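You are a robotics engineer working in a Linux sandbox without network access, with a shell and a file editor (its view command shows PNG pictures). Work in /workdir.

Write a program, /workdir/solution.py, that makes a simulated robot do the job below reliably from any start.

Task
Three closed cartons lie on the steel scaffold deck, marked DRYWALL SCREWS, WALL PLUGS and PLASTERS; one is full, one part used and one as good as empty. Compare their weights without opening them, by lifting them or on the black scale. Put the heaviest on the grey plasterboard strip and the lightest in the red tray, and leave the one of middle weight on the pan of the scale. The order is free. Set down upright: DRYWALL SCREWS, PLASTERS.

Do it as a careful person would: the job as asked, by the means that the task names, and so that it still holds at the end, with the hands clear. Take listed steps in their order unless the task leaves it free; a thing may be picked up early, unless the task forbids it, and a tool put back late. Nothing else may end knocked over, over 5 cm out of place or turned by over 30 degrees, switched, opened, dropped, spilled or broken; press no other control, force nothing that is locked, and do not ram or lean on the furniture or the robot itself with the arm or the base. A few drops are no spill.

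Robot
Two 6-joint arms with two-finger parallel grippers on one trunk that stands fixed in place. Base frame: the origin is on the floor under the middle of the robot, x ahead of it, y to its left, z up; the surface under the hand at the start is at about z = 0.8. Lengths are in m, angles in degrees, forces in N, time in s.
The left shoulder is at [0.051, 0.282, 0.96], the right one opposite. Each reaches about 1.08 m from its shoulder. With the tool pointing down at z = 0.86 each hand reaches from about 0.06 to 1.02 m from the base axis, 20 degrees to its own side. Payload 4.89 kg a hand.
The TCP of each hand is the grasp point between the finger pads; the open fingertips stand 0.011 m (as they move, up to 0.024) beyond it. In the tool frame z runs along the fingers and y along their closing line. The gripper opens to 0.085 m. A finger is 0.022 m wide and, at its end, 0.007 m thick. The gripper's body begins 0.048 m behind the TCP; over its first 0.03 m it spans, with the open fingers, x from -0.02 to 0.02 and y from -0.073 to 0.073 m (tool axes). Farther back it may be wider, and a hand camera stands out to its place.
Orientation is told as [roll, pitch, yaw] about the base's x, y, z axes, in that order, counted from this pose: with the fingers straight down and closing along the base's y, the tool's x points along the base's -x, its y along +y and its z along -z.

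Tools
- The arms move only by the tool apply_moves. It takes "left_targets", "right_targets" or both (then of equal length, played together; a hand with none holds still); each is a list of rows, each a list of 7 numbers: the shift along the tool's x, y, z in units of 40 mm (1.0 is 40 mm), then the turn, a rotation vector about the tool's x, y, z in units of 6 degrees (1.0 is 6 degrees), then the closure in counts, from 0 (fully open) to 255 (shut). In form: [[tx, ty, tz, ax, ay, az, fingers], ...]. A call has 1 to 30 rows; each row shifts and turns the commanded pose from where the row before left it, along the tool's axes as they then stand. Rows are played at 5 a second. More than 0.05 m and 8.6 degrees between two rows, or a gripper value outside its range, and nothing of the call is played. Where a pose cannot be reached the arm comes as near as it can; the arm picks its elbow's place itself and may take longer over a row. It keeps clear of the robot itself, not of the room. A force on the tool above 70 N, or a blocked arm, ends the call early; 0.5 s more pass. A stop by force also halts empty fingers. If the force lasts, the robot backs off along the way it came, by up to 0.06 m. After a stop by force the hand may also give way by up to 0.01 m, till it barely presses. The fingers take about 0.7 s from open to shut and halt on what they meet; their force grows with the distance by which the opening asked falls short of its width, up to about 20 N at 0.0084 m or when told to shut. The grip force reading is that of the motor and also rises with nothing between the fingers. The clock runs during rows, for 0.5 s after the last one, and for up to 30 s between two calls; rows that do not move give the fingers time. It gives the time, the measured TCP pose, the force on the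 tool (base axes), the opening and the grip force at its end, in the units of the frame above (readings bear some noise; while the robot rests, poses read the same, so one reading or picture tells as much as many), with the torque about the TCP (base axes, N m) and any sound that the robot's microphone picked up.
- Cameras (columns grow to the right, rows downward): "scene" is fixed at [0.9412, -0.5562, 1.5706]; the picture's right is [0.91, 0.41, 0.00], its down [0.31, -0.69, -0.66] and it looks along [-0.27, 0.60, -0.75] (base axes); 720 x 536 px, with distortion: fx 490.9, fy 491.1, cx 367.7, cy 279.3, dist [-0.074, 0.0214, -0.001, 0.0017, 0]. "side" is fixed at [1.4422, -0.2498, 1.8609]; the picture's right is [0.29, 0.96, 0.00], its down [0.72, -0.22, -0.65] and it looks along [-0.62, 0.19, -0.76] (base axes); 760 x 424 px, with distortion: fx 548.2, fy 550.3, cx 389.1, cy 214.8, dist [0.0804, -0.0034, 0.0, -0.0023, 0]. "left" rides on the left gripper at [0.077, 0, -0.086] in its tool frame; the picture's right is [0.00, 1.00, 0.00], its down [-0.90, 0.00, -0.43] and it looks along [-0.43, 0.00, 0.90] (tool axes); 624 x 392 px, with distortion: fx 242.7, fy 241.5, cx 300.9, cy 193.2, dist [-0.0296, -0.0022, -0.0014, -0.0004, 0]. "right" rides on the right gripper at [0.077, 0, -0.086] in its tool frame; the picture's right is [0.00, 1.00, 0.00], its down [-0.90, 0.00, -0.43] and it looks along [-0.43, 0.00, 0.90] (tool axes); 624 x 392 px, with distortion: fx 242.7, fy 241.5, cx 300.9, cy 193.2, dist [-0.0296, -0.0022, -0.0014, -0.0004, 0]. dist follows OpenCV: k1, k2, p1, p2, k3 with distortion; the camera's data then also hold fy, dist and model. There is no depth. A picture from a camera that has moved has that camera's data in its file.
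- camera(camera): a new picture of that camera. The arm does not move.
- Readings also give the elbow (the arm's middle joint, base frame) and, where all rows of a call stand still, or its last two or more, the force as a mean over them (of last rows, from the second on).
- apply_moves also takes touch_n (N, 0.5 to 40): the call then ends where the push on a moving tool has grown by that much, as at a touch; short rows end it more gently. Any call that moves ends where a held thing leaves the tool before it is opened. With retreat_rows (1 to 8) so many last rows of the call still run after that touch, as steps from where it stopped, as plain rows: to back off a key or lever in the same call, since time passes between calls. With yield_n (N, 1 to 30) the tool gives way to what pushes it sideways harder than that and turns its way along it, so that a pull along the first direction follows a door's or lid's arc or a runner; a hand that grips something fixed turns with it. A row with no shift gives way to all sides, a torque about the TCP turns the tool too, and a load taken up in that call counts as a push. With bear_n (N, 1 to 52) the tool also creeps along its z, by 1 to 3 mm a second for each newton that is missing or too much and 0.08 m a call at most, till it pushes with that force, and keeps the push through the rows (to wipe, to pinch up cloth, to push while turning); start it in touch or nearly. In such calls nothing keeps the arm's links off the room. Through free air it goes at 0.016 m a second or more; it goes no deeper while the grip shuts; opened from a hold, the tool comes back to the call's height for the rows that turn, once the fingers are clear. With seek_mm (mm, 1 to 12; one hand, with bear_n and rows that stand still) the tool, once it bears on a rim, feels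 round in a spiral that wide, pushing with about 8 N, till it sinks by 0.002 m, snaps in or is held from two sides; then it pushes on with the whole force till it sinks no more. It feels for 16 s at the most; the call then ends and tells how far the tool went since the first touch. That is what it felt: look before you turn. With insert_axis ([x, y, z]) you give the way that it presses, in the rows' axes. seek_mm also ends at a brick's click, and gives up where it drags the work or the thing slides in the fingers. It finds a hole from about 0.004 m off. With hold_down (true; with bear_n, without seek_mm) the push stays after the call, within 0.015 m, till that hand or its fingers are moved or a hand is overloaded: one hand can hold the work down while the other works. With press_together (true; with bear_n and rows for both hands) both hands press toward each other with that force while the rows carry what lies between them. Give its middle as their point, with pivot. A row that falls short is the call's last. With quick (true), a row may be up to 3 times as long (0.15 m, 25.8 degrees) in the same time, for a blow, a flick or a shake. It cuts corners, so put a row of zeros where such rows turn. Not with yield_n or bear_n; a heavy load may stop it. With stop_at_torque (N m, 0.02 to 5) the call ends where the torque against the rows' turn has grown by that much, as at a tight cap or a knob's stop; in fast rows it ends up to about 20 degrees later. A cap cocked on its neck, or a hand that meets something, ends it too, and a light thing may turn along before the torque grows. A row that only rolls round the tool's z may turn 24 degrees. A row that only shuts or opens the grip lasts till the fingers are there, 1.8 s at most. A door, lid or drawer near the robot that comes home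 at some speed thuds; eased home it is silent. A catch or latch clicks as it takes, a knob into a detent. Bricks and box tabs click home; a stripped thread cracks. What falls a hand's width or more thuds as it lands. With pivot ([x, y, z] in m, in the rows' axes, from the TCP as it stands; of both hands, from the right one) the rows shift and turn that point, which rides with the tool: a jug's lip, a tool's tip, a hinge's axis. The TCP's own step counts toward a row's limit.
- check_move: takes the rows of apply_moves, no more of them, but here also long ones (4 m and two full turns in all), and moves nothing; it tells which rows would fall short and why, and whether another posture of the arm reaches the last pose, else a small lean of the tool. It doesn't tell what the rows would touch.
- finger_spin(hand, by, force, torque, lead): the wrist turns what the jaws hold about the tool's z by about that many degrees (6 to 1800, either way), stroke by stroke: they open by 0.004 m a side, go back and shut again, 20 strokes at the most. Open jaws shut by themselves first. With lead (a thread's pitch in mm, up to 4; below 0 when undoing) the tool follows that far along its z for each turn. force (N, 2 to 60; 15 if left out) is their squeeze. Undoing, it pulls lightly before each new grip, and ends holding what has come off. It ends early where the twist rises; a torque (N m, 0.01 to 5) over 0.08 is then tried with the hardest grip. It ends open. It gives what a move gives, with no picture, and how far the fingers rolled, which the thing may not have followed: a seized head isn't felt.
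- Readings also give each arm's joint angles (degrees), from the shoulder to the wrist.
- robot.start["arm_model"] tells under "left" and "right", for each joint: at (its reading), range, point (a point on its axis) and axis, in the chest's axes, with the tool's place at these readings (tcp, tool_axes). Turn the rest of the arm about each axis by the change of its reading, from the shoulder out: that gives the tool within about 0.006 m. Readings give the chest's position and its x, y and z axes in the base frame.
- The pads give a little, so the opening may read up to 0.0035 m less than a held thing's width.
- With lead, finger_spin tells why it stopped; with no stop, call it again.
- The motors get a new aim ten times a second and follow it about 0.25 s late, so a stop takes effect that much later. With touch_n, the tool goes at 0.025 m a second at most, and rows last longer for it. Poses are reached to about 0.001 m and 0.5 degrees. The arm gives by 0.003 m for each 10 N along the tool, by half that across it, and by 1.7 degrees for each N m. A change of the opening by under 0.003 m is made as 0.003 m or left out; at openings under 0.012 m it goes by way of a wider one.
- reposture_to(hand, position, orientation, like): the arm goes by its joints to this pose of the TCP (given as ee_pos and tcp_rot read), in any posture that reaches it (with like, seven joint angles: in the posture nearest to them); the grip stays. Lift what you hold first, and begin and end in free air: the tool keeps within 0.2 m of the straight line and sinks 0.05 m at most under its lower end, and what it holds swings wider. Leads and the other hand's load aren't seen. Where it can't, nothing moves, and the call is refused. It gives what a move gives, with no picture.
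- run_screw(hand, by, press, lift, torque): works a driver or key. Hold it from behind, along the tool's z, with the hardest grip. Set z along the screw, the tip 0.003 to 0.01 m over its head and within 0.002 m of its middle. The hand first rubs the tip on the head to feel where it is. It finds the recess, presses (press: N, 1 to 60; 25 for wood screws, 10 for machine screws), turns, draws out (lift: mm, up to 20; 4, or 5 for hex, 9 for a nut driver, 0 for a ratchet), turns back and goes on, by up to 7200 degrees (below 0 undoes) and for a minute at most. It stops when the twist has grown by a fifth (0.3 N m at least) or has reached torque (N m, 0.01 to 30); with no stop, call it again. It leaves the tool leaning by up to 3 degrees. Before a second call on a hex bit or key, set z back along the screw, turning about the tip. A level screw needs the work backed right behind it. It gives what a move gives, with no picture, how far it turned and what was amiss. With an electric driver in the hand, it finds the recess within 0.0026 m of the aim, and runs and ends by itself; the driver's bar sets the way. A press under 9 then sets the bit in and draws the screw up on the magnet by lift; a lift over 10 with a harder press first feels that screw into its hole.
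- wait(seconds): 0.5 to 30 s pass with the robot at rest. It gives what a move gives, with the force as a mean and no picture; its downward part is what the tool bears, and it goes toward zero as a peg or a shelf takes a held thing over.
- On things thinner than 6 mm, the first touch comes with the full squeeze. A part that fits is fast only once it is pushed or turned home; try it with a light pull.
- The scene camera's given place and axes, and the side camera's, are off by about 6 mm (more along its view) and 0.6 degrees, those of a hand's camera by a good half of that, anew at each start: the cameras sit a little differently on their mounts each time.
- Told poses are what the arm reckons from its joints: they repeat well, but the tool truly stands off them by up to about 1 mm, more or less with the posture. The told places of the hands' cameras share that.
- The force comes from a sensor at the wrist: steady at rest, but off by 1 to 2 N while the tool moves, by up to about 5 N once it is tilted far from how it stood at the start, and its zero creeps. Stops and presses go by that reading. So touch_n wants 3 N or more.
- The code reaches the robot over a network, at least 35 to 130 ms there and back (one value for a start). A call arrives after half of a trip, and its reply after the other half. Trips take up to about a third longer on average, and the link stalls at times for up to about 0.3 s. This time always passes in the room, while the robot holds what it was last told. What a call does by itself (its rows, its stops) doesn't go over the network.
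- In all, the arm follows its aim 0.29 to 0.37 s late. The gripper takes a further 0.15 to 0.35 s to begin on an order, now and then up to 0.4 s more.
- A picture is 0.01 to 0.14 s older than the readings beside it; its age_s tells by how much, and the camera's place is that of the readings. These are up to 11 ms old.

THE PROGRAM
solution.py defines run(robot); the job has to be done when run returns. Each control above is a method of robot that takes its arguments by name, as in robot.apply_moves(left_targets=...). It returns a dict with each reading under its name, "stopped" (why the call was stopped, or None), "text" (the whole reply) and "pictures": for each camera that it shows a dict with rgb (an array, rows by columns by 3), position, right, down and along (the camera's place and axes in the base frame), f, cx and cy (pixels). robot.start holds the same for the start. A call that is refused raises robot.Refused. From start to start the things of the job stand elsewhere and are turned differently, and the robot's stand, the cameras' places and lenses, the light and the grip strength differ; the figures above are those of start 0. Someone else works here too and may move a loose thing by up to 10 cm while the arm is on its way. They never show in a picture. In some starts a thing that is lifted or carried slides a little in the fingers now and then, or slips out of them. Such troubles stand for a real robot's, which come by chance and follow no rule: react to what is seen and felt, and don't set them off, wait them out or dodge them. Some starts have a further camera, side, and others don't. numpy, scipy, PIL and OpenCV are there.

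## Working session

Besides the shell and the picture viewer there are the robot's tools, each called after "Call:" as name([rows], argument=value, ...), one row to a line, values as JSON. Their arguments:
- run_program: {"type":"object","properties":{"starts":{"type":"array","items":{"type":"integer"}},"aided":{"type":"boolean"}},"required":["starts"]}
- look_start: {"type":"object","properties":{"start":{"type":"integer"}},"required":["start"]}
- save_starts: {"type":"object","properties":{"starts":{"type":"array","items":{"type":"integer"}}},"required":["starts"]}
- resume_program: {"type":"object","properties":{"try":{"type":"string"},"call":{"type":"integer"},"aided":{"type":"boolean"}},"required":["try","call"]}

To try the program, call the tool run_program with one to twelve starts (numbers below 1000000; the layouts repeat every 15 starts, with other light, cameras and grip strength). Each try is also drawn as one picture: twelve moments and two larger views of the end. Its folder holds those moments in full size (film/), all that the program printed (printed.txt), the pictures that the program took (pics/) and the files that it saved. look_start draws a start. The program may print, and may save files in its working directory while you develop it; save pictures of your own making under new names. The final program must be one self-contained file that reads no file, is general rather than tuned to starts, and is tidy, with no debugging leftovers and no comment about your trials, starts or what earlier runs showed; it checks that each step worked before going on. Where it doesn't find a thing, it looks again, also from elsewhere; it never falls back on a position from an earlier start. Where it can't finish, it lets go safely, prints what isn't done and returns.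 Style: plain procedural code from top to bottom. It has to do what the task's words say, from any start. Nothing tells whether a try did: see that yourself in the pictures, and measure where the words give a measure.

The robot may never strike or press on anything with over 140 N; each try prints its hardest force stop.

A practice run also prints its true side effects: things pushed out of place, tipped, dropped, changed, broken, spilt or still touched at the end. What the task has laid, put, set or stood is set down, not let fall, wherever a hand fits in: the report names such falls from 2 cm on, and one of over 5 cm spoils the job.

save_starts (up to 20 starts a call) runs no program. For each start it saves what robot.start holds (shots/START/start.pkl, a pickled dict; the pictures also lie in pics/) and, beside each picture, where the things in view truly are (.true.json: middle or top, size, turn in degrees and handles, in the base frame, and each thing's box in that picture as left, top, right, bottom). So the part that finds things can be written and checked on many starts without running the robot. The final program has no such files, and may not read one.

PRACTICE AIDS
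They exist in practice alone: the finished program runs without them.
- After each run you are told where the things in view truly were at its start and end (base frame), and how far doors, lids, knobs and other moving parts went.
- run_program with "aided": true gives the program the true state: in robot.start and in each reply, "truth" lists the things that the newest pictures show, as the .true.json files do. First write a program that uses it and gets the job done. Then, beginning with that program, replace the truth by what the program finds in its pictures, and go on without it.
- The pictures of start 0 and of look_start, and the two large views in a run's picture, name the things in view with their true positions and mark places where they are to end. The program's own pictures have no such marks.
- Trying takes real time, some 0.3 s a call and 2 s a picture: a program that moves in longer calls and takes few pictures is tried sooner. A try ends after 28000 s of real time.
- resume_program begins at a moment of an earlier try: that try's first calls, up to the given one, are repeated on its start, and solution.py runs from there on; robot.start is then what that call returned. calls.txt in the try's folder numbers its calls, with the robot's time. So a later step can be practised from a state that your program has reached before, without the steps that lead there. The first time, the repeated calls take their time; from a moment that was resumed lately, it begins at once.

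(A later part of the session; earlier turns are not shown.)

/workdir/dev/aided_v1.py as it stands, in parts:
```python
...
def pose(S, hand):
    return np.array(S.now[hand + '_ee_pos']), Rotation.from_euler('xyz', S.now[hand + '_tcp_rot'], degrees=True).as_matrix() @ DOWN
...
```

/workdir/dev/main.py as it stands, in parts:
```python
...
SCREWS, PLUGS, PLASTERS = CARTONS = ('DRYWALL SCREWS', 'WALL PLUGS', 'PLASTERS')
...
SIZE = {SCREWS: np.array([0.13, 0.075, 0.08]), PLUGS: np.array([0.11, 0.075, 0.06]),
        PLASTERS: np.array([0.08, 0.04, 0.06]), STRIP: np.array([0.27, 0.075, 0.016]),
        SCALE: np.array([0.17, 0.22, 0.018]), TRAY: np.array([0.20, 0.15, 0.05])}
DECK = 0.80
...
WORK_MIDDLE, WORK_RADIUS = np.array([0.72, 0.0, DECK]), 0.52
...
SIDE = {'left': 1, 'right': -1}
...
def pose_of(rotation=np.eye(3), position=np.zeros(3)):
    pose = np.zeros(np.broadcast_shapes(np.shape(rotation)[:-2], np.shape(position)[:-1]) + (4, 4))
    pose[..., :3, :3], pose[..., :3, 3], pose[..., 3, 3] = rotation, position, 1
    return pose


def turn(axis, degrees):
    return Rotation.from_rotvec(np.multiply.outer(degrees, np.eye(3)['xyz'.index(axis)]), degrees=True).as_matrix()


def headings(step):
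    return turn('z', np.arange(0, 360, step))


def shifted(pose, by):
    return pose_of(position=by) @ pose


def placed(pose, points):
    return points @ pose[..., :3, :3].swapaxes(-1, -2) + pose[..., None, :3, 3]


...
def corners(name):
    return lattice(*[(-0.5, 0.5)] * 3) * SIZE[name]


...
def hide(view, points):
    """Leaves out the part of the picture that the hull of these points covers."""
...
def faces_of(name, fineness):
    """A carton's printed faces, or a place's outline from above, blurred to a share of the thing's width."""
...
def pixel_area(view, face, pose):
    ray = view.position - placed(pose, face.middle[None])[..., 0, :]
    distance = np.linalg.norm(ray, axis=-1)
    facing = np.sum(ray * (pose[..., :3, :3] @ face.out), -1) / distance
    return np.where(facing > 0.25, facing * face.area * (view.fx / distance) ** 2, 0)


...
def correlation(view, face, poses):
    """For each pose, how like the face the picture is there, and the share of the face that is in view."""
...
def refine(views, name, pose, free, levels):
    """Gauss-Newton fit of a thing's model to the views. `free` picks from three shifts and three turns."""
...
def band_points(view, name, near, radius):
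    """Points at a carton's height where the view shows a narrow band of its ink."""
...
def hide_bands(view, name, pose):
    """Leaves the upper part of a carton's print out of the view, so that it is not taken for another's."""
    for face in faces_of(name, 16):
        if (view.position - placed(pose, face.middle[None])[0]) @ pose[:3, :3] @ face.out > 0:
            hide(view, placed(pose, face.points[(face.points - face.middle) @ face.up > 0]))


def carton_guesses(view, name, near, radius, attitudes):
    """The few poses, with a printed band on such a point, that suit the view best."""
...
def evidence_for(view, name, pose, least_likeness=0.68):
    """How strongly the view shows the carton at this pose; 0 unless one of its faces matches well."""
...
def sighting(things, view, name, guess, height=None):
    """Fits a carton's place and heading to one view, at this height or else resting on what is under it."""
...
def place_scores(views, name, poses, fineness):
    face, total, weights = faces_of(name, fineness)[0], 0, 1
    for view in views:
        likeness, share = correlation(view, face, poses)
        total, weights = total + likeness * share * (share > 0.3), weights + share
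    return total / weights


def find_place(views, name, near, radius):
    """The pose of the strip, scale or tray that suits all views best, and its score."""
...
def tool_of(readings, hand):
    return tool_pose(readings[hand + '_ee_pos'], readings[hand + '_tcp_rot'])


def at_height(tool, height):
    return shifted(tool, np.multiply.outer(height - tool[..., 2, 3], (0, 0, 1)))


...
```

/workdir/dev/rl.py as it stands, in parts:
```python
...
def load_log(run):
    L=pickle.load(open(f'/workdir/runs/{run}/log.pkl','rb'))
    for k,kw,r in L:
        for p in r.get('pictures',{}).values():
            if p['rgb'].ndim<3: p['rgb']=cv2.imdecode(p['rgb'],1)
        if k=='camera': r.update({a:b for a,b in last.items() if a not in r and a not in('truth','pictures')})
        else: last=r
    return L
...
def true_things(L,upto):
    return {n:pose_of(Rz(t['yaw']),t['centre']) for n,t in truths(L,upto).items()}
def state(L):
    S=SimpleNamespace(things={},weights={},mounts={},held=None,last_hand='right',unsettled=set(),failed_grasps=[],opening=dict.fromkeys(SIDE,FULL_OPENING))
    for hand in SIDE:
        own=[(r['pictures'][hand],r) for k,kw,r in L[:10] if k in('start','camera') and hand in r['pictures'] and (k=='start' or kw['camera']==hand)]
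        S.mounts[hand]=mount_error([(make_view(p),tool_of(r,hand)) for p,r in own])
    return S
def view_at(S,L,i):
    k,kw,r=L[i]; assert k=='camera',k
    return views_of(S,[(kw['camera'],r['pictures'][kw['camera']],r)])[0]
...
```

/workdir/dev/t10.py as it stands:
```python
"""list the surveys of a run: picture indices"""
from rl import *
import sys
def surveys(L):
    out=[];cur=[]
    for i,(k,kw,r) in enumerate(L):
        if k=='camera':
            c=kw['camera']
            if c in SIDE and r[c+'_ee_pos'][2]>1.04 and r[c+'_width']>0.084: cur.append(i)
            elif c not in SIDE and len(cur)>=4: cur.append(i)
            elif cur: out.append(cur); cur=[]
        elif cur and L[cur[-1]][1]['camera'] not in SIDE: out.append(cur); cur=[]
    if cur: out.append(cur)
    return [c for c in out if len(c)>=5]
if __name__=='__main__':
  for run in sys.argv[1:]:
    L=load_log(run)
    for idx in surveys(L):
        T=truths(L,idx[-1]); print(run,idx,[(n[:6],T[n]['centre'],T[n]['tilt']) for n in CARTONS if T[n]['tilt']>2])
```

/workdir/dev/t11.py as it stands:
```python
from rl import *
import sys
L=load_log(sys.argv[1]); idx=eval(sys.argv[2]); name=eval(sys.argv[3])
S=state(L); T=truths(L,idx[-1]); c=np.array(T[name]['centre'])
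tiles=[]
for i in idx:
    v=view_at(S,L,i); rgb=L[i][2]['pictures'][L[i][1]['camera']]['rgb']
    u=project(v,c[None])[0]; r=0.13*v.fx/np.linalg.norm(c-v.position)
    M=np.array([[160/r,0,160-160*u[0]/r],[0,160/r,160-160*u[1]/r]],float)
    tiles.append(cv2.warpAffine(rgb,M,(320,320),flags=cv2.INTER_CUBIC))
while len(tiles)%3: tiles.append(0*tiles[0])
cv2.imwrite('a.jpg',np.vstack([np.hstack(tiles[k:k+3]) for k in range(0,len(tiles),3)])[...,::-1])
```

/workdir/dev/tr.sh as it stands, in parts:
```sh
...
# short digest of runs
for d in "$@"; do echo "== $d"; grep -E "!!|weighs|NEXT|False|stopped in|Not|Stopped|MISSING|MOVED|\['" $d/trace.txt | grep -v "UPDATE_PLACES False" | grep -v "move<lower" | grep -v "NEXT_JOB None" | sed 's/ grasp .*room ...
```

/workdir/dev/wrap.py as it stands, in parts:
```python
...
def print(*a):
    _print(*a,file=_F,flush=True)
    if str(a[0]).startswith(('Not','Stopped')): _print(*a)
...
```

```bash
cd /workdir; for r in 53 67 62; do echo == $r; grep -E "SURVEY|NEXT|SCEN|!!|False|left the tool|MOVED" runs/011_start$r/trace.txt | sed 's/DRYWALL //; s/ grasp .*room/ room/; s/| plaste.*//' | cut -c1-170; done; cd dev; python t10.py 011_start45 | cut -c1-200;  python - <<'E'
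from rl import *
L=load_log('011_start45'); print([i for i,(k,kw,r) in enumerate(L) if k=='camera'])
E
```

```text
== 53
SURVEY DRYWAL [ 0.2 -2.9  0. ] y-0.3 t0/0 | WALL P [0.2 3.5 0. ] y-0.1 t0/0 | PLASTE [0.7 0.8 0. ] y-0.2 t0/0 
   !! moved SCREWS [0.82, -0.003, 0.855] -121.0 -> [0.837, -0.012, 0.85] -121.0 10 apply_moves
SCENARIO set SCREWS ('on', 'plasterboard strip', 0, -0.052, 0)
SURVEY DRYWAL [ 0.7 -1.6 -2.5] y-0.8 t9/10 | WALL P [0.1 3.6 0. ] y-0.0 t0/0 | PLASTE [ 0.2 -4.8  0. ] y-0.4 t0/0 
NEXT_JOB WALL PLUGS right -> None goal [ 0.492 -0.152  0.83 ] tool [0. 0. 5.] cost 0.01 room 0.0145 0.0s
NEXT_JOB PLASTERS right -> None goal [0.515 0.146 0.83 ] tool [0. 0. 9.] cost 0.02 room 0.0158 0.0s
NEXT_JOB SCREWS right -> None goal [0.672 0.018 0.84 ] tool [  0. -15.  60.] cost 11.36 room 0.0277 0.2s
   !! moved plasterboard strip [0.773, 0.029, 0.81] -122.0 -> [0.766, 0.031, 0.81] -122.0 1 apply_moves
LIFT_AND_WEIGH False 0.0s
PUT_BACK False 0.0s
SURVEY DRYWAL [ 1.2 -1.4 -2.3] y-0.7 t9/10 | WALL P [0.5 2.9 0. ] y-0.2 t0/0 | PLASTE [ 0.1 -4.4  0. ] y-0.8 t0/0 
NEXT_JOB SCREWS right -> None goal [0.672 0.018 0.84 ] tool [  0. -15.  60.] cost 11.35 room 0.0277 0.2s
   !! moved plasterboard strip [0.765, 0.032, 0.81] -122.0 -> [0.749, 0.048, 0.81] -125.0 1 apply_moves
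  125 255.2 r move<travel<carry [0.8317, -0.0121, 0.9477] [9.7, -13.1, 56.0] F [0.1, -0.1, 0.2] w 0.0691 0.1 held [ 26. -10.  90.] tilt 3 stopped in row 6 (right hand): t
SET_DOWN False 0.0s
PUT_BACK False 0.0s
NEW_PLACES MOVED {'plasterboard strip': array([0.744, 0.045])} 0.9s
SURVEY DRYWAL [ 1.2 -2.1 -4. ] y0.0 t0/3 | WALL P [0.7 3.7 0. ] y-0.2 t0/0 | PLASTE [-0.1 -4.9  0. ] y-0.8 t0/0 
NEXT_JOB SCREWS right -> plasterboard strip goal [0.744 0.045 0.856] tool [ 0.  0. 54.] cost 0.25 room 0.0191 0.1s
NEW_PLACES MOVED {'plasterboard strip': array([0.721, 0.074])} 0.2s
NEW_PLACES MOVED {'plasterboard strip': array([0.72, 0.08])} 0.2s
NEXT_JOB PLASTERS right -> red tray goal [ 0.782 -0.242  0.835] tool [0. 0. 0.] cost 0.52 room 0.0158 0.1s
NEXT_JOB WALL PLUGS left -> scale goal [0.573 0.341 0.848] tool [ 0.  0. -0.] cost 0.73 room 0.0145 0.0s
LIFT_AND_WEIGH False 0.0s
PUT_BACK False 0.0s
SURVEY DRYWAL [0.9 1.7 0. ] y-0.3 t0/1 | WALL P [ 0.5 -1.   0. ] y-0.9 t0/0 | PLASTE [-1.6 -1.2  1. ] y-0.1 t0/0 
NEXT_JOB WALL PLUGS left -> scale goal [0.573 0.341 0.848] tool [ 0.  0. -0.] cost 0.53 room 0.0145 0.0s
NEXT_JOB None 0.0s
SURVEY DRYWAL [0.5 2.4 0. ] y-0.3 t0/1 | WALL P [1.4 0.4 0. ] y-0.5 t0/0 | PLASTE [-2.  -1.1  1. ] y-0.1 t0/0 
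NEXT_JOB None 0.0s
== 67
SURVEY DRYWAL [3.  1.6 0. ] y0.5 t0/0 | WALL P [1.8 4.3 0. ] y-0.1 t0/0 | PLASTE [2.2 0.4 0. ] y0.1 t0/0 
SCENARIO set WALL PLUGS ('roll', 56)
SURVEY DRYWAL [3.  1.3 0. ] y0.5 t0/0 | WALL P [2.3 0.5 0. ] y0.2 t0/0 | PLASTE [1.9 0.4 0. ] y0.2 t0/0 
NEXT_JOB SCREWS right -> None goal [0.681 0.024 0.84 ] tool [  0.   0. -39.] cost 0.10 room 0.0319 0.0s
NEXT_JOB PLASTERS right -> None goal [0.681 0.145 0.83 ] tool [  0.   0. -17.] cost 1.24 room 0.0090 0.0s
NEXT_JOB WALL PLUGS right -> None goal [ 0.74 -0.14  0.83] tool [0. 0. 0.] cost 10.92 room 0.0145 0.3s
SET_DOWN False 0.0s
SURVEY DRYWAL [3.3 2.  0. ] y-0.1 t0/0 | WALL P [2.2 0.6 0. ] y-0.2 t0/0 | PLASTE [2.  0.1 0. ] y0.0 t0/0 
NEXT_JOB SCREWS right -> plasterboard strip goal [0.874 0.029 0.856] tool [  0. -15.  59.] cost 1.62 room 0.0286 0.1s
NEXT_JOB PLASTERS right -> red tray goal [ 0.883 -0.24   0.835] tool [0. 0. 0.] cost 0.54 room 0.0158 0.1s
NEXT_JOB WALL PLUGS left -> scale goal [0.672 0.341 0.848] tool [ 0.  0. -1.] cost 0.65 room 0.0145 0.0s
NEXT_JOB None 0.0s
SURVEY DRYWAL [0.9 3.2 0. ] y0.5 t0/1 | WALL P [ 0.6 -0.6  0. ] y0.3 t0/0 | PLASTE [1.4 7.4 1. ] y0.3 t0/0 
NEXT_JOB None 0.0s
== 62
SURVEY DRYWAL [-0.6 -1.4  0. ] y0.8 t0/0 | WALL P [ 0.4 -0.5  0. ] y0.3 t0/0 | PLASTE [-2.5 -1.9  0. ] y1.2 t0/0 
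  25 51.4 r move<travel [0.469, 0.1479, 0.9576] [0.0, 0.2, 15.4] F [0.3, 0.2, 0.0] w 0.0368 0.0 held [-3. -2. 98.] tilt 0 stopped in row 6 (right hand): the held thing le
SCENARIO set PLASTERS ('tip', 'red tray', 0, 0, 0.05, 50)
SURVEY DRYWAL [-0.8 -1.2  0. ] y0.8 t0/0 | WALL P [ 0.2 -0.3  0. ] y0.4 t0/0 | PLASTE [-1.6 -0.3  0. ] y-0.2 t0/0 
NEXT_JOB SCREWS right -> None goal [0.488 0.011 0.84 ] tool [  0.   0. -50.] cost 0.13 room 0.0345 0.0s
LIFT_AND_WEIGH False 0.0s
PUT_BACK False 0.0s
SURVEY DRYWAL [ 0.1 -0.5  0. ] y-0.2 t0/0 | WALL P [ 0.4 -0.3  0. ] y0.2 t0/0 | PLASTE [-1.4 -0.3  0. ] y-0.2 t0/0 
NEXT_JOB WALL PLUGS right -> None goal [ 0.585 -0.137  0.83 ] tool [ 0.  0. 89.] cost 0.22 room 0.0145 0.0s
NEXT_JOB SCREWS right -> None goal [0.567 0.04  0.84 ] tool [  0.   0. -60.] cost 10.24 room 0.0345 0.6s
NEXT_JOB PLASTERS right -> None goal [0.587 0.18  0.83 ] tool [0. 0. 0.] cost 11.12 room 0.0152 0.4s
NEXT_JOB SCREWS right -> plasterboard strip goal [0.77  0.027 0.856] tool [ 0.  0. 59.] cost 0.75 room 0.0345 0.1s
  147 333.4 r move<travel<carry [0.5665, 0.039, 0.9401] [0.0, -0.1, -60.3] F [0.4, 0.0, -0.6] w 0.064 0.0 held [ 2.  3. 90.] tilt 0 stopped in row 6 (right hand): the hel
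SET_DOWN False 0.0s
PUT_BACK False 0.0s
SURVEY DRYWAL [-1.  0.  0.] y-0.3 t0/0 | WALL P [ 0.7 -0.1  0. ] y0.5 t0/0 | PLASTE [-3.   0.4  0. ] y0.5 t0/0 
NEXT_JOB SCREWS right -> plasterboard strip goal [0.77  0.027 0.856] tool [ 0.  0. 59.] cost 0.70 room 0.0345 0.1s
NEXT_JOB WALL PLUGS left -> scale goal [0.57  0.338 0.848] tool [ 0.  0. 90.] cost 2.90 room 0.0145 0.1s
NEW_PLACES MOVED {'scale': array([0.59 , 0.321])} 0.5s
  207 461.2 l move<travel<carry [0.5804, -0.0585, 0.9216] [-0.3, -0.1, 89.3] F [0.3, 0.8, 0.1] w 0.0653 0.1 held [-76.   3.  92.] tilt 0 stopped in row 15 (left hand): th
SET_DOWN False 0.7s
PUT_BACK False 0.0s
SURVEY DRYWAL [-1.7 -0.   0. ] y0.5 t0/1 | WALL P [-1.1 -0.3  0. ] y0.4 t0/0 | PLASTE [-3.   0.4  0. ] y0.7 t0/0 
NEXT_JOB WALL PLUGS left -> scale goal [0.57  0.338 0.848] tool [  0.   0. -90.] cost 2.55 room 0.0145 0.1s
NEXT_JOB PLASTERS right -> red tray goal [ 0.785 -0.24   0.835] tool [0. 0. 1.] cost 3.47 room 0.0108 0.0s
SET_DOWN False 0.5s
PUT_BACK False 0.1s
SURVEY DRYWAL [-1.2  0.1  0. ] y0.6 t0/1 | WALL P [-1.1 -2.4  0. ] y0.4 t0/0 | PLASTE [-2.  -1.1  0. ] y0.2 t0/0 
NEXT_JOB PLASTERS right -> red tray goal [ 0.785 -0.24   0.835] tool [0. 0. 1.] cost 3.27 room 0.0108 0.0s
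NEXT_JOB None 0.0s
SURVEY DRYWAL [-1.2 -0.2  0. ] y0.6 t0/1 | WALL P [-1.1 -2.2  0. ] y0.3 t0/0 | PLASTE [ 1.1 -1.   1. ] y0.1 t0/0 
NEXT_JOB None 0.0s
011_start45 [2, 4, 6, 8, 9, 10] []
011_start45 [32, 34, 36, 38, 39, 40] [('PLASTE', [0.876, -0.153, 0.84], 90)]
011_start45 [120, 122, 124, 126, 127, 128] [('PLASTE', [0.876, -0.153, 0.84], 90)]
[2, 4, 6, 8, 9, 10, 13, 15, 32, 34, 36, 38, 39, 40, 42, 44, 46, 48, 50, 52, 53, 54, 56, 58, 60, 62, 64, 66, 68, 70, 71, 72, 75, 77, 92, 95, 97, 100, 102, 117, 120, 122, 124, 126, 127, 128, 130, 132, 134, 136, 138, 140, 141, 142, 144, 146, 148, 150, 152, 154, 156, 158, 159, 160]
```

```bash
cd /workdir; grep -B9 -A14 "MOVED {'plasterboard strip': array(\[0.721" runs/011_start53/trace.txt | sed 's/DRYWALL //; s/ grasp .*room/ room/; s/the force on the tool changed.*/TOUCH/; s/<do_job//' | cut -c1-180; grep SURVEY runs/011_start53/trace.txt | sed 's/.*| plaste/plaste/'; grep -B5 -A3 "MOVED" runs/011_start62/trace.txt | cut -c1-160; grep -A12 "NEXT_JOB WALL PLUGS right -> None goal \[ 0.74" runs/011_start67/trace.txt | head -0; grep -B8 -A6 "SET_DOWN False" runs/011_start67/trace.txt | cut -c1-190;  grep -B7 -A3 "SET_DOWN False 0.5" runs/011_start62/trace.txt | cut -c1-190
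```

```text
  147 307.5 r move<move_up<lift_and_weigh [0.8228, -0.0108, 0.8534] [-0.2, 0.0, 57.0] F [-1.5, 0.5, 0.0] w 0.0744 13.3 held [ 1. -1. -1.] tilt 3  
  148 308.9 r load_on<lift_and_weigh [0.8229, -0.0108, 0.8535] [-0.1, -0.1, 57.0] F [-0.2, 0.3, -0.1] w 0.0744 13.6 held [ 1. -1. -1.] tilt 3  
  149 310.7 r set_jaws<lift_and_weigh [0.8227, -0.0107, 0.8537] [0.0, 0.0, 56.9] F [0.1, 0.4, -2.4] w 0.0739 26.6 held [ 1. -1. -0.] tilt 3  
  150 312.6 r move<move_up<lift_and_weigh [0.8235, -0.0112, 0.8823] [0.0, 0.0, 56.9] F [0.6, 0.1, -10.3] w 0.0736 25.4 held [ 1. -0.  0.] tilt 3  
  151 314.2 r move<move_up<lift_and_weigh [0.8235, -0.0114, 0.875] [-0.1, 0.0, 56.9] F [0.5, 0.1, -9.6] w 0.0736 25.7 held [ 0. -1. -0.] tilt 3  
  152 315.6 r load_on<lift_and_weigh [0.8235, -0.0114, 0.8751] [-0.1, 0.0, 56.9] F [0.7, -0.1, -9.8] w 0.0736 25.6 held [ 1.  0. -0.] tilt 3  
LIFT_AND_WEIGH DRYWAL weighs 10.7 0.0s
  153 317.5 r move<travel<carry [0.8238, -0.0111, 0.9403] [0.0, 0.0, 56.9] F [0.6, 0.1, -10.5] w 0.0736 25.5 held [ 1. -1.  0.] tilt 3  
  154 319.6 r move<travel<carry [0.7441, 0.0459, 0.9402] [0.0, 0.0, 54.1] F [0.8, 0.0, -9.9] w 0.0736 24.7 held [ 1. -0.  0.] tilt 3  
NEW_PLACES MOVED {'plasterboard strip': array([0.721, 0.074])} 0.2s
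  158 322.1 r move<travel<carry [0.8225, -0.0118, 0.9408] [0.1, 0.1, 56.2] F [0.4, 0.4, -9.8] w 0.0736 25.1 held [ 1. -0. -0.] tilt 3  
  162 324.7 r move<travel<carry [0.7445, 0.0457, 0.9396] [-0.2, -0.2, 54.1] F [1.1, 0.2, -10.0] w 0.0736 25.9 held [ 1. -1. -1.] tilt 3  
NEW_PLACES MOVED {'plasterboard strip': array([0.72, 0.08])} 0.2s
  166 327.4 r move<travel<carry [0.8231, -0.0115, 0.9407] [0.2, 0.1, 56.4] F [0.2, 0.5, -9.7] w 0.0736 25.4 held [ 1. -1. -0.] tilt 3  
  170 329.9 r move<travel<carry [0.7444, 0.0451, 0.9406] [-0.2, -0.3, 54.1] F [0.7, -0.3, -9.9] w 0.0736 25.2 held [ 1. -0.  0.] tilt 3  
  171 333.6 r move<lower [0.7443, 0.0453, 0.8803] [0.3, 0.0, 53.6] F [0.5, 0.3, -10.0] w 0.0736 25.0 held [ 1. -1.  0.] tilt 3  
  172 336.3 r move<lower [0.7442, 0.0455, 0.8677] [0.1, 0.0, 53.6] F [0.1, -0.2, -7.9] w 0.0739 26.1 held [ 1. -1. -0.] tilt 3 stopped in row 11 (right hand): TOUCH
LOWER 0.0016 0.0s
  173 337.6 r set_jaws<let_go [0.7442, 0.0455, 0.8677] [-0.2, 0.2, 53.6] F [0.6, 0.3, 0.8] w 0.0851 0.0 held [ 1. -1.  2.] tilt 1  
  174 339.7 r move<let_go [0.7439, 0.0453, 0.9329] [-0.2, 0.2, 53.6] F [0.6, 0.4, 0.4] w 0.0851 0.0   
LOOK_CLOSELY True DRYWAL [-0.2  0.2  0. ] y-0.7 t0/1 | WALL P [0.7 3.7 0. ] y-0.2 t0/0 | PLASTE [-0.1 -4.9  0. ] y-0.8 t0/0 0.5s
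NEXT_JOB PLASTERS right -> red tray goal [ 0.782 -0.242  0.835] tool [0. 0. 0.] cost 0.52 room 0.0158 0.1s
  176 341.8 r move<travel<approach [0.7437, 0.0453, 0.9491] [-0.1, 0.2, 53.6] F [0.7, 0.0, 0.4] w 0.0851 0.1   
  177 344.5 r move<travel<approach [0.5166, 0.1469, 0.9487] [0.0, 0.2, 8.2] F [0.9, 0.4, 0.9] w 0.0851 0.0   
plaste [-0.1 -0.8 -2. ] y1.6 t0/1 | scale [3.2 3.5 0. ] y-0.1 t0/0 | red tr [ 2.1 -1.7  0. ] y0.5 t0/0 12.1s
plaste [-0.1 -0.8 -2. ] y1.6 t0/1 | scale [3.2 3.5 0. ] y-0.1 t0/0 | red tr [ 2.1 -1.7  0. ] y0.5 t0/0 18.7s
plaste [ 6.9 -3.8 -2. ] y1.6 t0/1 | scale [3.2 3.5 0. ] y-0.1 t0/0 | red tr [ 2.1 -1.7  0. ] y0.5 t0/0 20.4s
plaste [-4.6 -2.6 -2. ] y-1.2 t0/1 | scale [3.2 3.5 0. ] y-0.1 t0/0 | red tr [ 2.1 -1.7  0. ] y0.5 t0/0 18.0s
plaste [-4.6 -2.6 -1. ] y-1.2 t0/1 | scale [3.2 3.5 0. ] y-0.1 t0/0 | red tr [ 2.1 -1.7  0. ] y0.5 t0/0 13.4s
plaste [-4.6 -2.6 -1. ] y-1.2 t0/1 | scale [3.2 3.5 0. ] y-0.1 t0/0 | red tr [ 2.1 -1.7  0. ] y0.5 t0/0 10.4s
  200 448.7 l move<move_up<lift_and_weigh [0.5834, -0.1383, 0.8567] [0.1, 0.1, 89.3] F [0.4, 1.3, -4.3] w 0.0733 24.2 held [-1.  0.  2.] tilt 0  
  201 450.1 l load_on<lift_and_weigh [0.5834, -0.1383, 0.8568] [0.1, 0.1, 89.3] F [0.3, 1.0, -4.3] w 0.0733 24.2 held [-1.  0.  2.] tilt 0  
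LIFT_AND_WEIGH WALL P weighs 4.6 0.0s
  202 452.1 l move<travel<carry [0.5828, -0.138, 0.9204] [0.1, 0.1, 89.3] F [0.5, 0.6, -5.1] w 0.0733 23.6 held [-1. -0.  1.] tilt 0  
  203 456.6 l move<travel<carry [0.5722, 0.337, 0.9192] [0.1, 0.0, 90.1] F [0.2, 0.5, -4.4] w 0.0733 24.2 held [-1.  0.  1.] tilt 0  
NEW_PLACES MOVED {'scale': array([0.59 , 0.321])} 0.5s
  207 461.2 l move<travel<carry [0.5804, -0.0585, 0.9216] [-0.3, -0.1, 89.3] F [0.3, 0.8, 0.1] w 0.0653 0.1 held [-76.   3.  92.] tilt 0 stopped in row 15 (left
SET_DOWN False 0.7s
LOWER 0.0915 0.0s
  93 196.0 r move<move_up<lift_and_weigh [0.6186, -0.1011, 0.8546] [0.0, 0.3, -0.4] F [1.0, 0.2, -4.4] w 0.0725 22.1 held [2. 0. 0.] tilt 0  
  94 197.4 r load_on<lift_and_weigh [0.6186, -0.1011, 0.8547] [0.0, 0.3, -0.4] F [1.2, 0.6, -4.6] w 0.0725 22.4 held [2. 0. 1.] tilt 0  
LIFT_AND_WEIGH WALL P weighs 5.2 0.0s
  95 199.5 r move<travel<carry [0.6184, -0.1012, 0.9204] [0.0, 0.3, -0.4] F [0.0, 0.4, -4.7] w 0.0725 22.1 held [1. 0. 0.] tilt 0  
  96 201.9 r move<travel<carry [0.74, -0.1412, 0.9206] [0.0, -0.2, -0.4] F [0.9, -0.7, -4.7] w 0.0725 22.6 held [1. 0. 0.] tilt 0  
  97 204.9 r move<lower [0.7402, -0.1407, 0.8799] [0.0, -0.1, 0.1] F [0.9, 0.1, -3.6] w 0.0725 22.4 held [2. 1. 2.] tilt 2 stopped in row 12 (right hand): the force on the tool changed by as
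  98 206.4 r move<lower [0.7403, -0.1409, 0.8796] [0.0, -0.2, 0.1] F [0.0, 0.3, -3.5] w 0.0725 22.4 held [ 2. -0.  1.] tilt 3 stopped in row 4 (right hand): the force on the tool changed by 
LOWER 0.0495 0.0s
SET_DOWN False 0.0s
  99 208.3 r move<travel<put_back [0.7399, -0.1411, 0.92] [0.0, -0.2, 0.1] F [0.8, 0.5, -5.1] w 0.0725 23.4 held [2. 0. 2.] tilt 3  
  100 210.7 r move<travel<put_back [0.6186, -0.1003, 0.9204] [0.0, 0.3, -0.9] F [1.0, -0.5, -5.0] w 0.0725 22.2 held [2. 0. 1.] tilt 2  
  101 215.3 r move<lower [0.6189, -0.1004, 0.8457] [-0.3, -0.1, -0.9] F [0.1, -0.6, -4.2] w 0.0725 23.2 held [2. 0. 2.] tilt 3  
  102 217.8 r move<lower [0.6182, -0.0996, 0.834] [-0.3, 0.0, -0.9] F [0.1, 0.4, -3.8] w 0.0725 22.7 held [ 2. -0.  1.] tilt 3 stopped in row 9 (right hand): the force on the tool changed by
LOWER 0.0039 0.0s
  103 219.2 r set_jaws<let_go<do_job [0.6183, -0.0997, 0.8341] [-0.3, -0.1, -0.9] F [0.4, 0.3, 0.4] w 0.085 0.1 held [ 1. -0.  4.] tilt 0  
  259 568.0 r load_on<lift_and_weigh [0.5866, 0.1794, 0.8771] [0.0, 0.0, -0.3] F [0.0, 0.2, -0.4] w 0.0392 8.9 held [ 1. -0. 24.] tilt 1  
LIFT_AND_WEIGH PLASTE weighs 0.3 0.0s
  260 570.2 r move<travel<carry [0.5865, 0.1792, 0.9663] [0.0, 0.0, -0.3] F [0.2, 0.4, -1.0] w 0.0392 8.6 held [ 0. -0. 24.] tilt 1  
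  261 574.7 r move<travel<carry [0.7855, -0.2398, 0.9656] [-0.1, 0.1, 1.1] F [-0.2, 0.2, -0.4] w 0.0392 8.8 held [10.  0. 23.] tilt 21  
  265 579.8 r move<lower [0.7855, -0.2396, 0.89] [0.2, -0.1, 1.5] F [0.2, 0.7, -0.8] w 0.0392 8.5 held [11. -0. 23.] tilt 20 stopped in row 18 (right hand): the force on the tool changed by 
  266 581.3 r move<lower [0.7855, -0.2394, 0.8898] [0.2, -0.1, 1.5] F [0.4, 0.7, 0.3] w 0.0392 8.5 held [11. -0. 22.] tilt 20 stopped in row 4 (right hand): the force on the tool changed by 
LOWER 0.0333 0.0s
SET_DOWN False 0.5s
  267 583.5 r move<travel<put_back [0.7854, -0.2395, 0.9668] [0.2, -0.1, 1.5] F [0.5, 0.1, -1.1] w 0.0392 9.4 held [10. -0. 22.] tilt 20  
  268 588.0 r move<travel<put_back [0.586, 0.1798, 0.9667] [0.2, 0.2, 0.0] F [0.4, 0.1, -0.9] w 0.0392 8.5 held [11. -1. 22.] tilt 21  
  269 592.7 r move<lower [0.5863, 0.1793, 0.8856] [-0.1, -0.3, -0.1] F [0.2, 0.0, -0.3] w 0.0392 8.6 held [11. -0. 22.] tilt 20 stopped in row 20 (right hand): the force on the tool changed 
```

```bash
cd /workdir/dev; python t11.py 011_start45 "[42,46,50,56,60,64,58,62,53]" PLASTERS
```

```text
(no output)
```

View /workdir/dev/a.jpg

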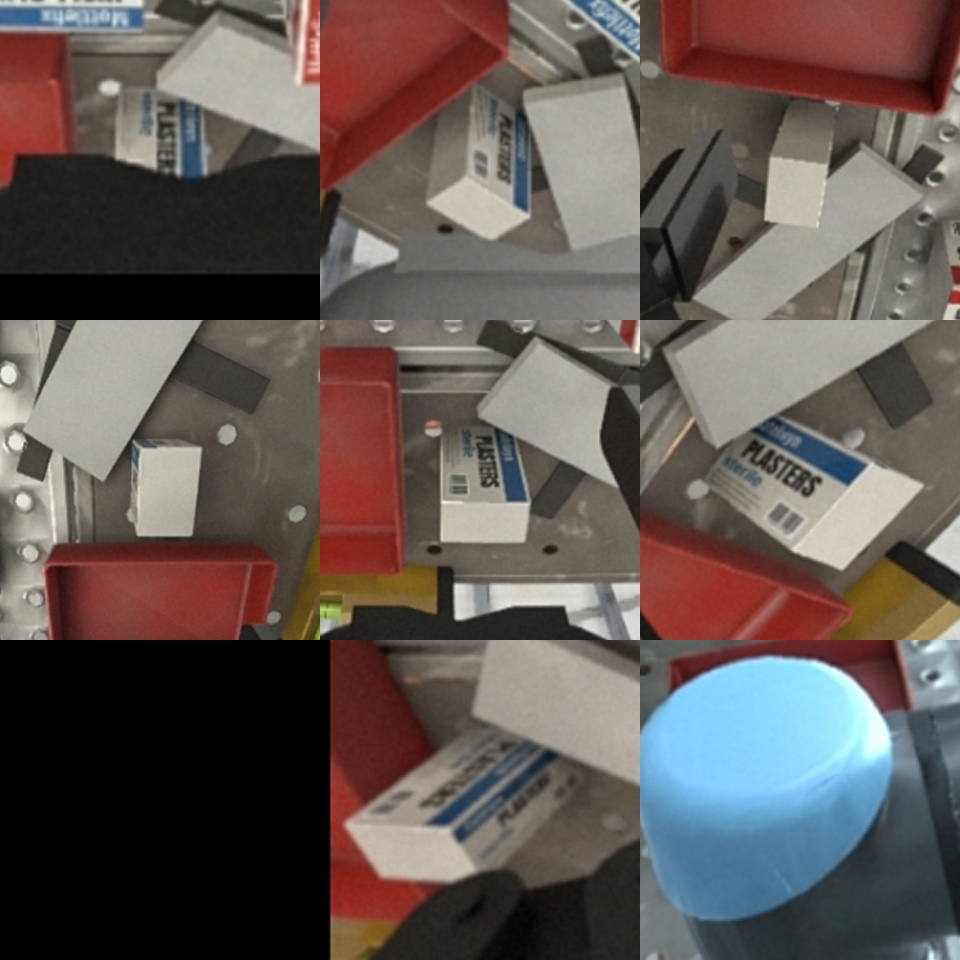

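```bash
cd /workdir/dev; cat > t14.py <<'E'
from rl import *
import main as M
L=load_log('011_start45'); S=state(L); idx=[i for i,(k,kw,r) in enumerate(L) if k=='camera' and 32<=i<=72]
T=true_things(L,72); views=[view_at(S,L,i) for i in idx]; name=PLASTERS; c=T[name][:3,3]
others={n:p for n,p in T.items() if n!=name}
for v in views:
    for n in (SCREWS,PLUGS): hide_bands(v,n,T[n])
att=np.concatenate([headings(5)@turn('y',a) for a in (90,-90)])
hv=[v for v in views if v.camera in SIDE]
P=pose_of(att,c); sc=[sum(evidence_for(v,name,p,0.5) for v in hv) for p in P]; p=refine(hv,name,P[np.argmax(sc)],range(6),(16,32)); print(p,c)
attitudes = np.concatenate([headings(10) @ turn(axis, angle) for axis, angle in (('x', 0), ('x', 90), ('x', -90), ('x', 180), ('y', 90), ('y', -90))])
for i,v in zip(idx,views):
    print(i,v.camera,['%.2f/%d'%(l[0],s[0]*a) for f in faces_of(name,32) for a in [pixel_area(v,f,p)] for l,s in [correlation(v,f,p[None])] if a*s[0]>150],len(band_points(v,name,WORK_MIDDLE,WORK_RADIUS)),end=' | ')
    for g in carton_guesses(v,name,WORK_MIDDLE,WORK_RADIUS,attitudes):
        if np.linalg.norm(g[:3,3]-c)<0.06:
            q=refine([v], name, refine([v], name, g, (0, 1, 2, 5), (16,)), range(6), (32,))
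            print('%d,%d° e%.0f'%(1000*np.linalg.norm(q[:3,3]-c),np.degrees(Rotation.from_matrix(q[:3,:3].T@p[:3,:3]).magnitude()),evidence_for(v,name,q)),end='; ')
    print()
E
python t14.py
```

```text
[[ 0.155 -0.988 -0.02   0.874]
 [ 0.007 -0.019  1.    -0.154]
 [-0.988 -0.155  0.004  0.848]
 [ 0.     0.     0.     1.   ]] [ 0.876 -0.153  0.84 ]
32 right [] 146 | 
34 left ['0.47/445'] 122 | 72,175° e0; 35,14° e4; 43,57° e0; 38,100° e0; 57,172° e0; 56,109° e0; 54,149° e0; 54,124° e0; 35,14° e4; 
36 right ['0.71/519'] 322 | 22,177° e5; 22,4° e5; 23,177° e5; 23,5° e5; 44,64° e5; 44,116° e5; 
38 left [] 35 | 
39 scene ['0.27/487'] 363 | 58,10° e5; 46,11° e5; 39,170° e0; 
40 side [] 141 | 
42 right [] 352 | 
44 left [] 28 | 
46 right ['0.55/393'] 283 | 43,133° e0; 73,124° e0; 87,87° e3; 87,167° e3; 
48 left [] 4 | 
50 right [] 99 | 
52 left [] 0 | 
53 scene [] 180 | 
54 side [] 151 | 
56 right [] 51 | 
58 left [] 0 | 
60 right ['0.75/1383'] 306 | 9,177° e9; 9,4° e9; 36,68° e7; 
62 left ['0.34/353'] 36 | 67,158° e0; 40,89° e0; 22,102° e0; 56,158° e0; 47,89° e0; 35,175° e0; 35,117° e0; 
64 right ['0.75/1069'] 339 | 23,80° e8; 23,100° e8; 6,178° e8; 6,5° e8; 57,107° e0; 6,178° e8; 6,5° e8; 
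66 left [] 0 | 
68 right [] 236 | 
70 left ['0.42/233', '0.47/150'] 121 | 40,172° e0; 40,97° e0; 72,106° e0; 40,173° e0; 38,96° e0; 
71 scene ['0.27/487'] 353 | 58,11° e5; 38,172° e0; 54,9° e5; 
72 side [] 149 | 
```

```bash
cd /workdir/dev; cat > t15.py <<'E'
"""in-carry place checks: scores without and with a (pretended) move"""
from rl import *
import glob,os,sys
rng=np.random.default_rng(0)
runs=sorted(os.path.basename(os.path.dirname(p)) for p in glob.glob('../runs/*/log.pkl') if os.path.basename(os.path.dirname(p))[:3] in('007','008','011','009') and os.path.getsize(p)<9e7)
for run in runs[int(sys.argv[1])::2]:
    L=load_log(run); S=state(L); idx=[i for i,(k,kw,r) in enumerate(L[:12]) if k=='camera']; T=true_things(L,idx[-1])
    for i in idx:
        v=view_at(S,L,i)
        if v.camera not in SIDE: S.mounts[v.camera]=np.mean([T[n][:3,3]-s.pose[:3,3] for n in CARTONS for s in [sighting(T,v,n,T[n])] if s],0)
    out=[]
    for i,(k,kw,r) in enumerate(L):
        if k=='camera' and kw['camera'] in SIDE and L[i-1][0]=='camera' and r[kw['camera']+'_grasp_force']>2.5:
            h=kw['camera']; ii=[j for j in (i-2,i-1,i) if L[j][0]=='camera']; T=true_things(L,i); tool=tool_of(r,h)
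            name=min(CARTONS,key=lambda n:np.linalg.norm(T[n][:3,3]-tool[:3,3])); place=min(PLACES,key=lambda n:np.linalg.norm(T[n][:2,3]-tool[:2,3]))
            if np.linalg.norm(T[place][:2,3]-tool[:2,3])>0.05: continue
            S.held=SimpleNamespace(name=name,hand=h,grasp=np.linalg.inv(T[name])@tool); views=[view_at(S,L,j) for j in ii]; S.held=None
            for v in views:
                for n in CARTONS:
                    if n!=name: hide(v,placed(T[n],1.1*corners(n)))
            known=at_height(T[place],DECK+SIZE[place][2]/2); p,s=find_place(views,place,known[:3,3],0.13); s0=place_scores(views,place,known[None],16)[0]
            a=rng.uniform(0,7,8); moved=shifted(known,np.c_[np.cos(a),np.sin(a),0*a]*0.06); sm=place_scores(views,place,moved,16)
            out.append('%s(%d) d%d %.2f/%.2f m%.2f'%(place[:3],len(ii),1000*np.linalg.norm(p[:2,3]-known[:2,3]),s,s0,sm.max()))
    print(run[4:],*out,sep=' | ',flush=True)
E
(python t15.py 0 > o0.txt 2>&1 & python t15.py 1 > o1.txt 2>&1; wait); cat o0.txt o1.txt
```

```text
start34 | pla(3) d24 0.26/0.27 m0.13 | sca(3) d18 0.35/0.36 m0.24 | red(3) d0 0.59/0.59 m0.25
start42 | pla(3) d28 0.26/0.34 m0.18 | sca(3) d6 0.41/0.41 m0.23
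start47 | pla(3) d9 0.32/0.27 m0.18 | sca(3) d8 0.41/0.38 m0.25 | red(3) d1 0.63/0.63 m0.33
start39 | sca(3) d11 0.39/0.39 m0.27 | pla(3) d8 0.30/0.28 m0.10
start46 | pla(3) d35 0.25/0.28 m0.00 | sca(3) d6 0.29/0.29 m0.19 | red(3) d2 0.61/0.61 m0.32
start52 | pla(3) d8 0.38/0.35 m0.15 | red(3) d4 0.60/0.60 m0.28 | sca(3) d8 0.37/0.38 m0.23
start63 | pla(3) d11 0.40/0.42 m0.32 | red(3) d1 0.57/0.57 m0.20 | sca(3) d8 0.50/0.50 m0.22
start50 | red(3) d3 0.43/0.53 m0.23 | pla(3) d12 0.34/0.37 m0.20 | sca(3) d4 0.38/0.39 m0.30
start62 | pla(3) d19 0.30/0.37 m0.24 | sca(3) d18 0.29/0.23 m0.22 | sca(3) d8 0.29/0.24 m0.21 | red(3) d5 0.58/0.58 m0.20 | red(3) d5 0.59/0.59 m0.25
start72 | red(3) d0 0.57/0.57 m0.27 | pla(3) d35 0.26/0.32 m0.21 | sca(3) d20 0.40/0.41 m0.31
start39 | sca(3) d14 0.40/0.40 m0.17
start46
start48 | pla(3) d138 0.18/0.25 m0.14 | red(3) d1 0.60/0.60 m0.23 | sca(3) d6 0.38/0.39 m0.24
start42 | sca(3) d19 0.40/0.40 m0.21 | pla(3) d28 0.27/0.34 m0.19 | red(3) d4 0.31/0.32 m0.23
start41 | pla(3) d48 0.27/0.31 m0.21 | red(3) d2 0.61/0.61 m0.38 | sca(3) d5 0.40/0.41 m0.22
start53 | sca(3) d5 0.54/0.52 m0.23 | red(3) d14 0.28/0.29 m0.26 | pla(3) d6 0.32/0.26 m0.27 | pla(3) d11 0.30/0.24 m0.13 | pla(3) d12 0.30/0.24 m0.00 | pla(3) d11 0.31/0.25 m0.20
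start45
start53 | pla(3) d36 0.31/0.23 m0.20 | pla(3) d40 0.30/0.23 m0.28 | red(3) d4 0.43/0.43 m0.27 | sca(3) d6 0.39/0.37 m0.21
start67 | pla(3) d123 0.32/0.34 m0.09 | red(3) d6 0.60/0.60 m0.30 | sca(3) d9 0.42/0.42 m0.29
```

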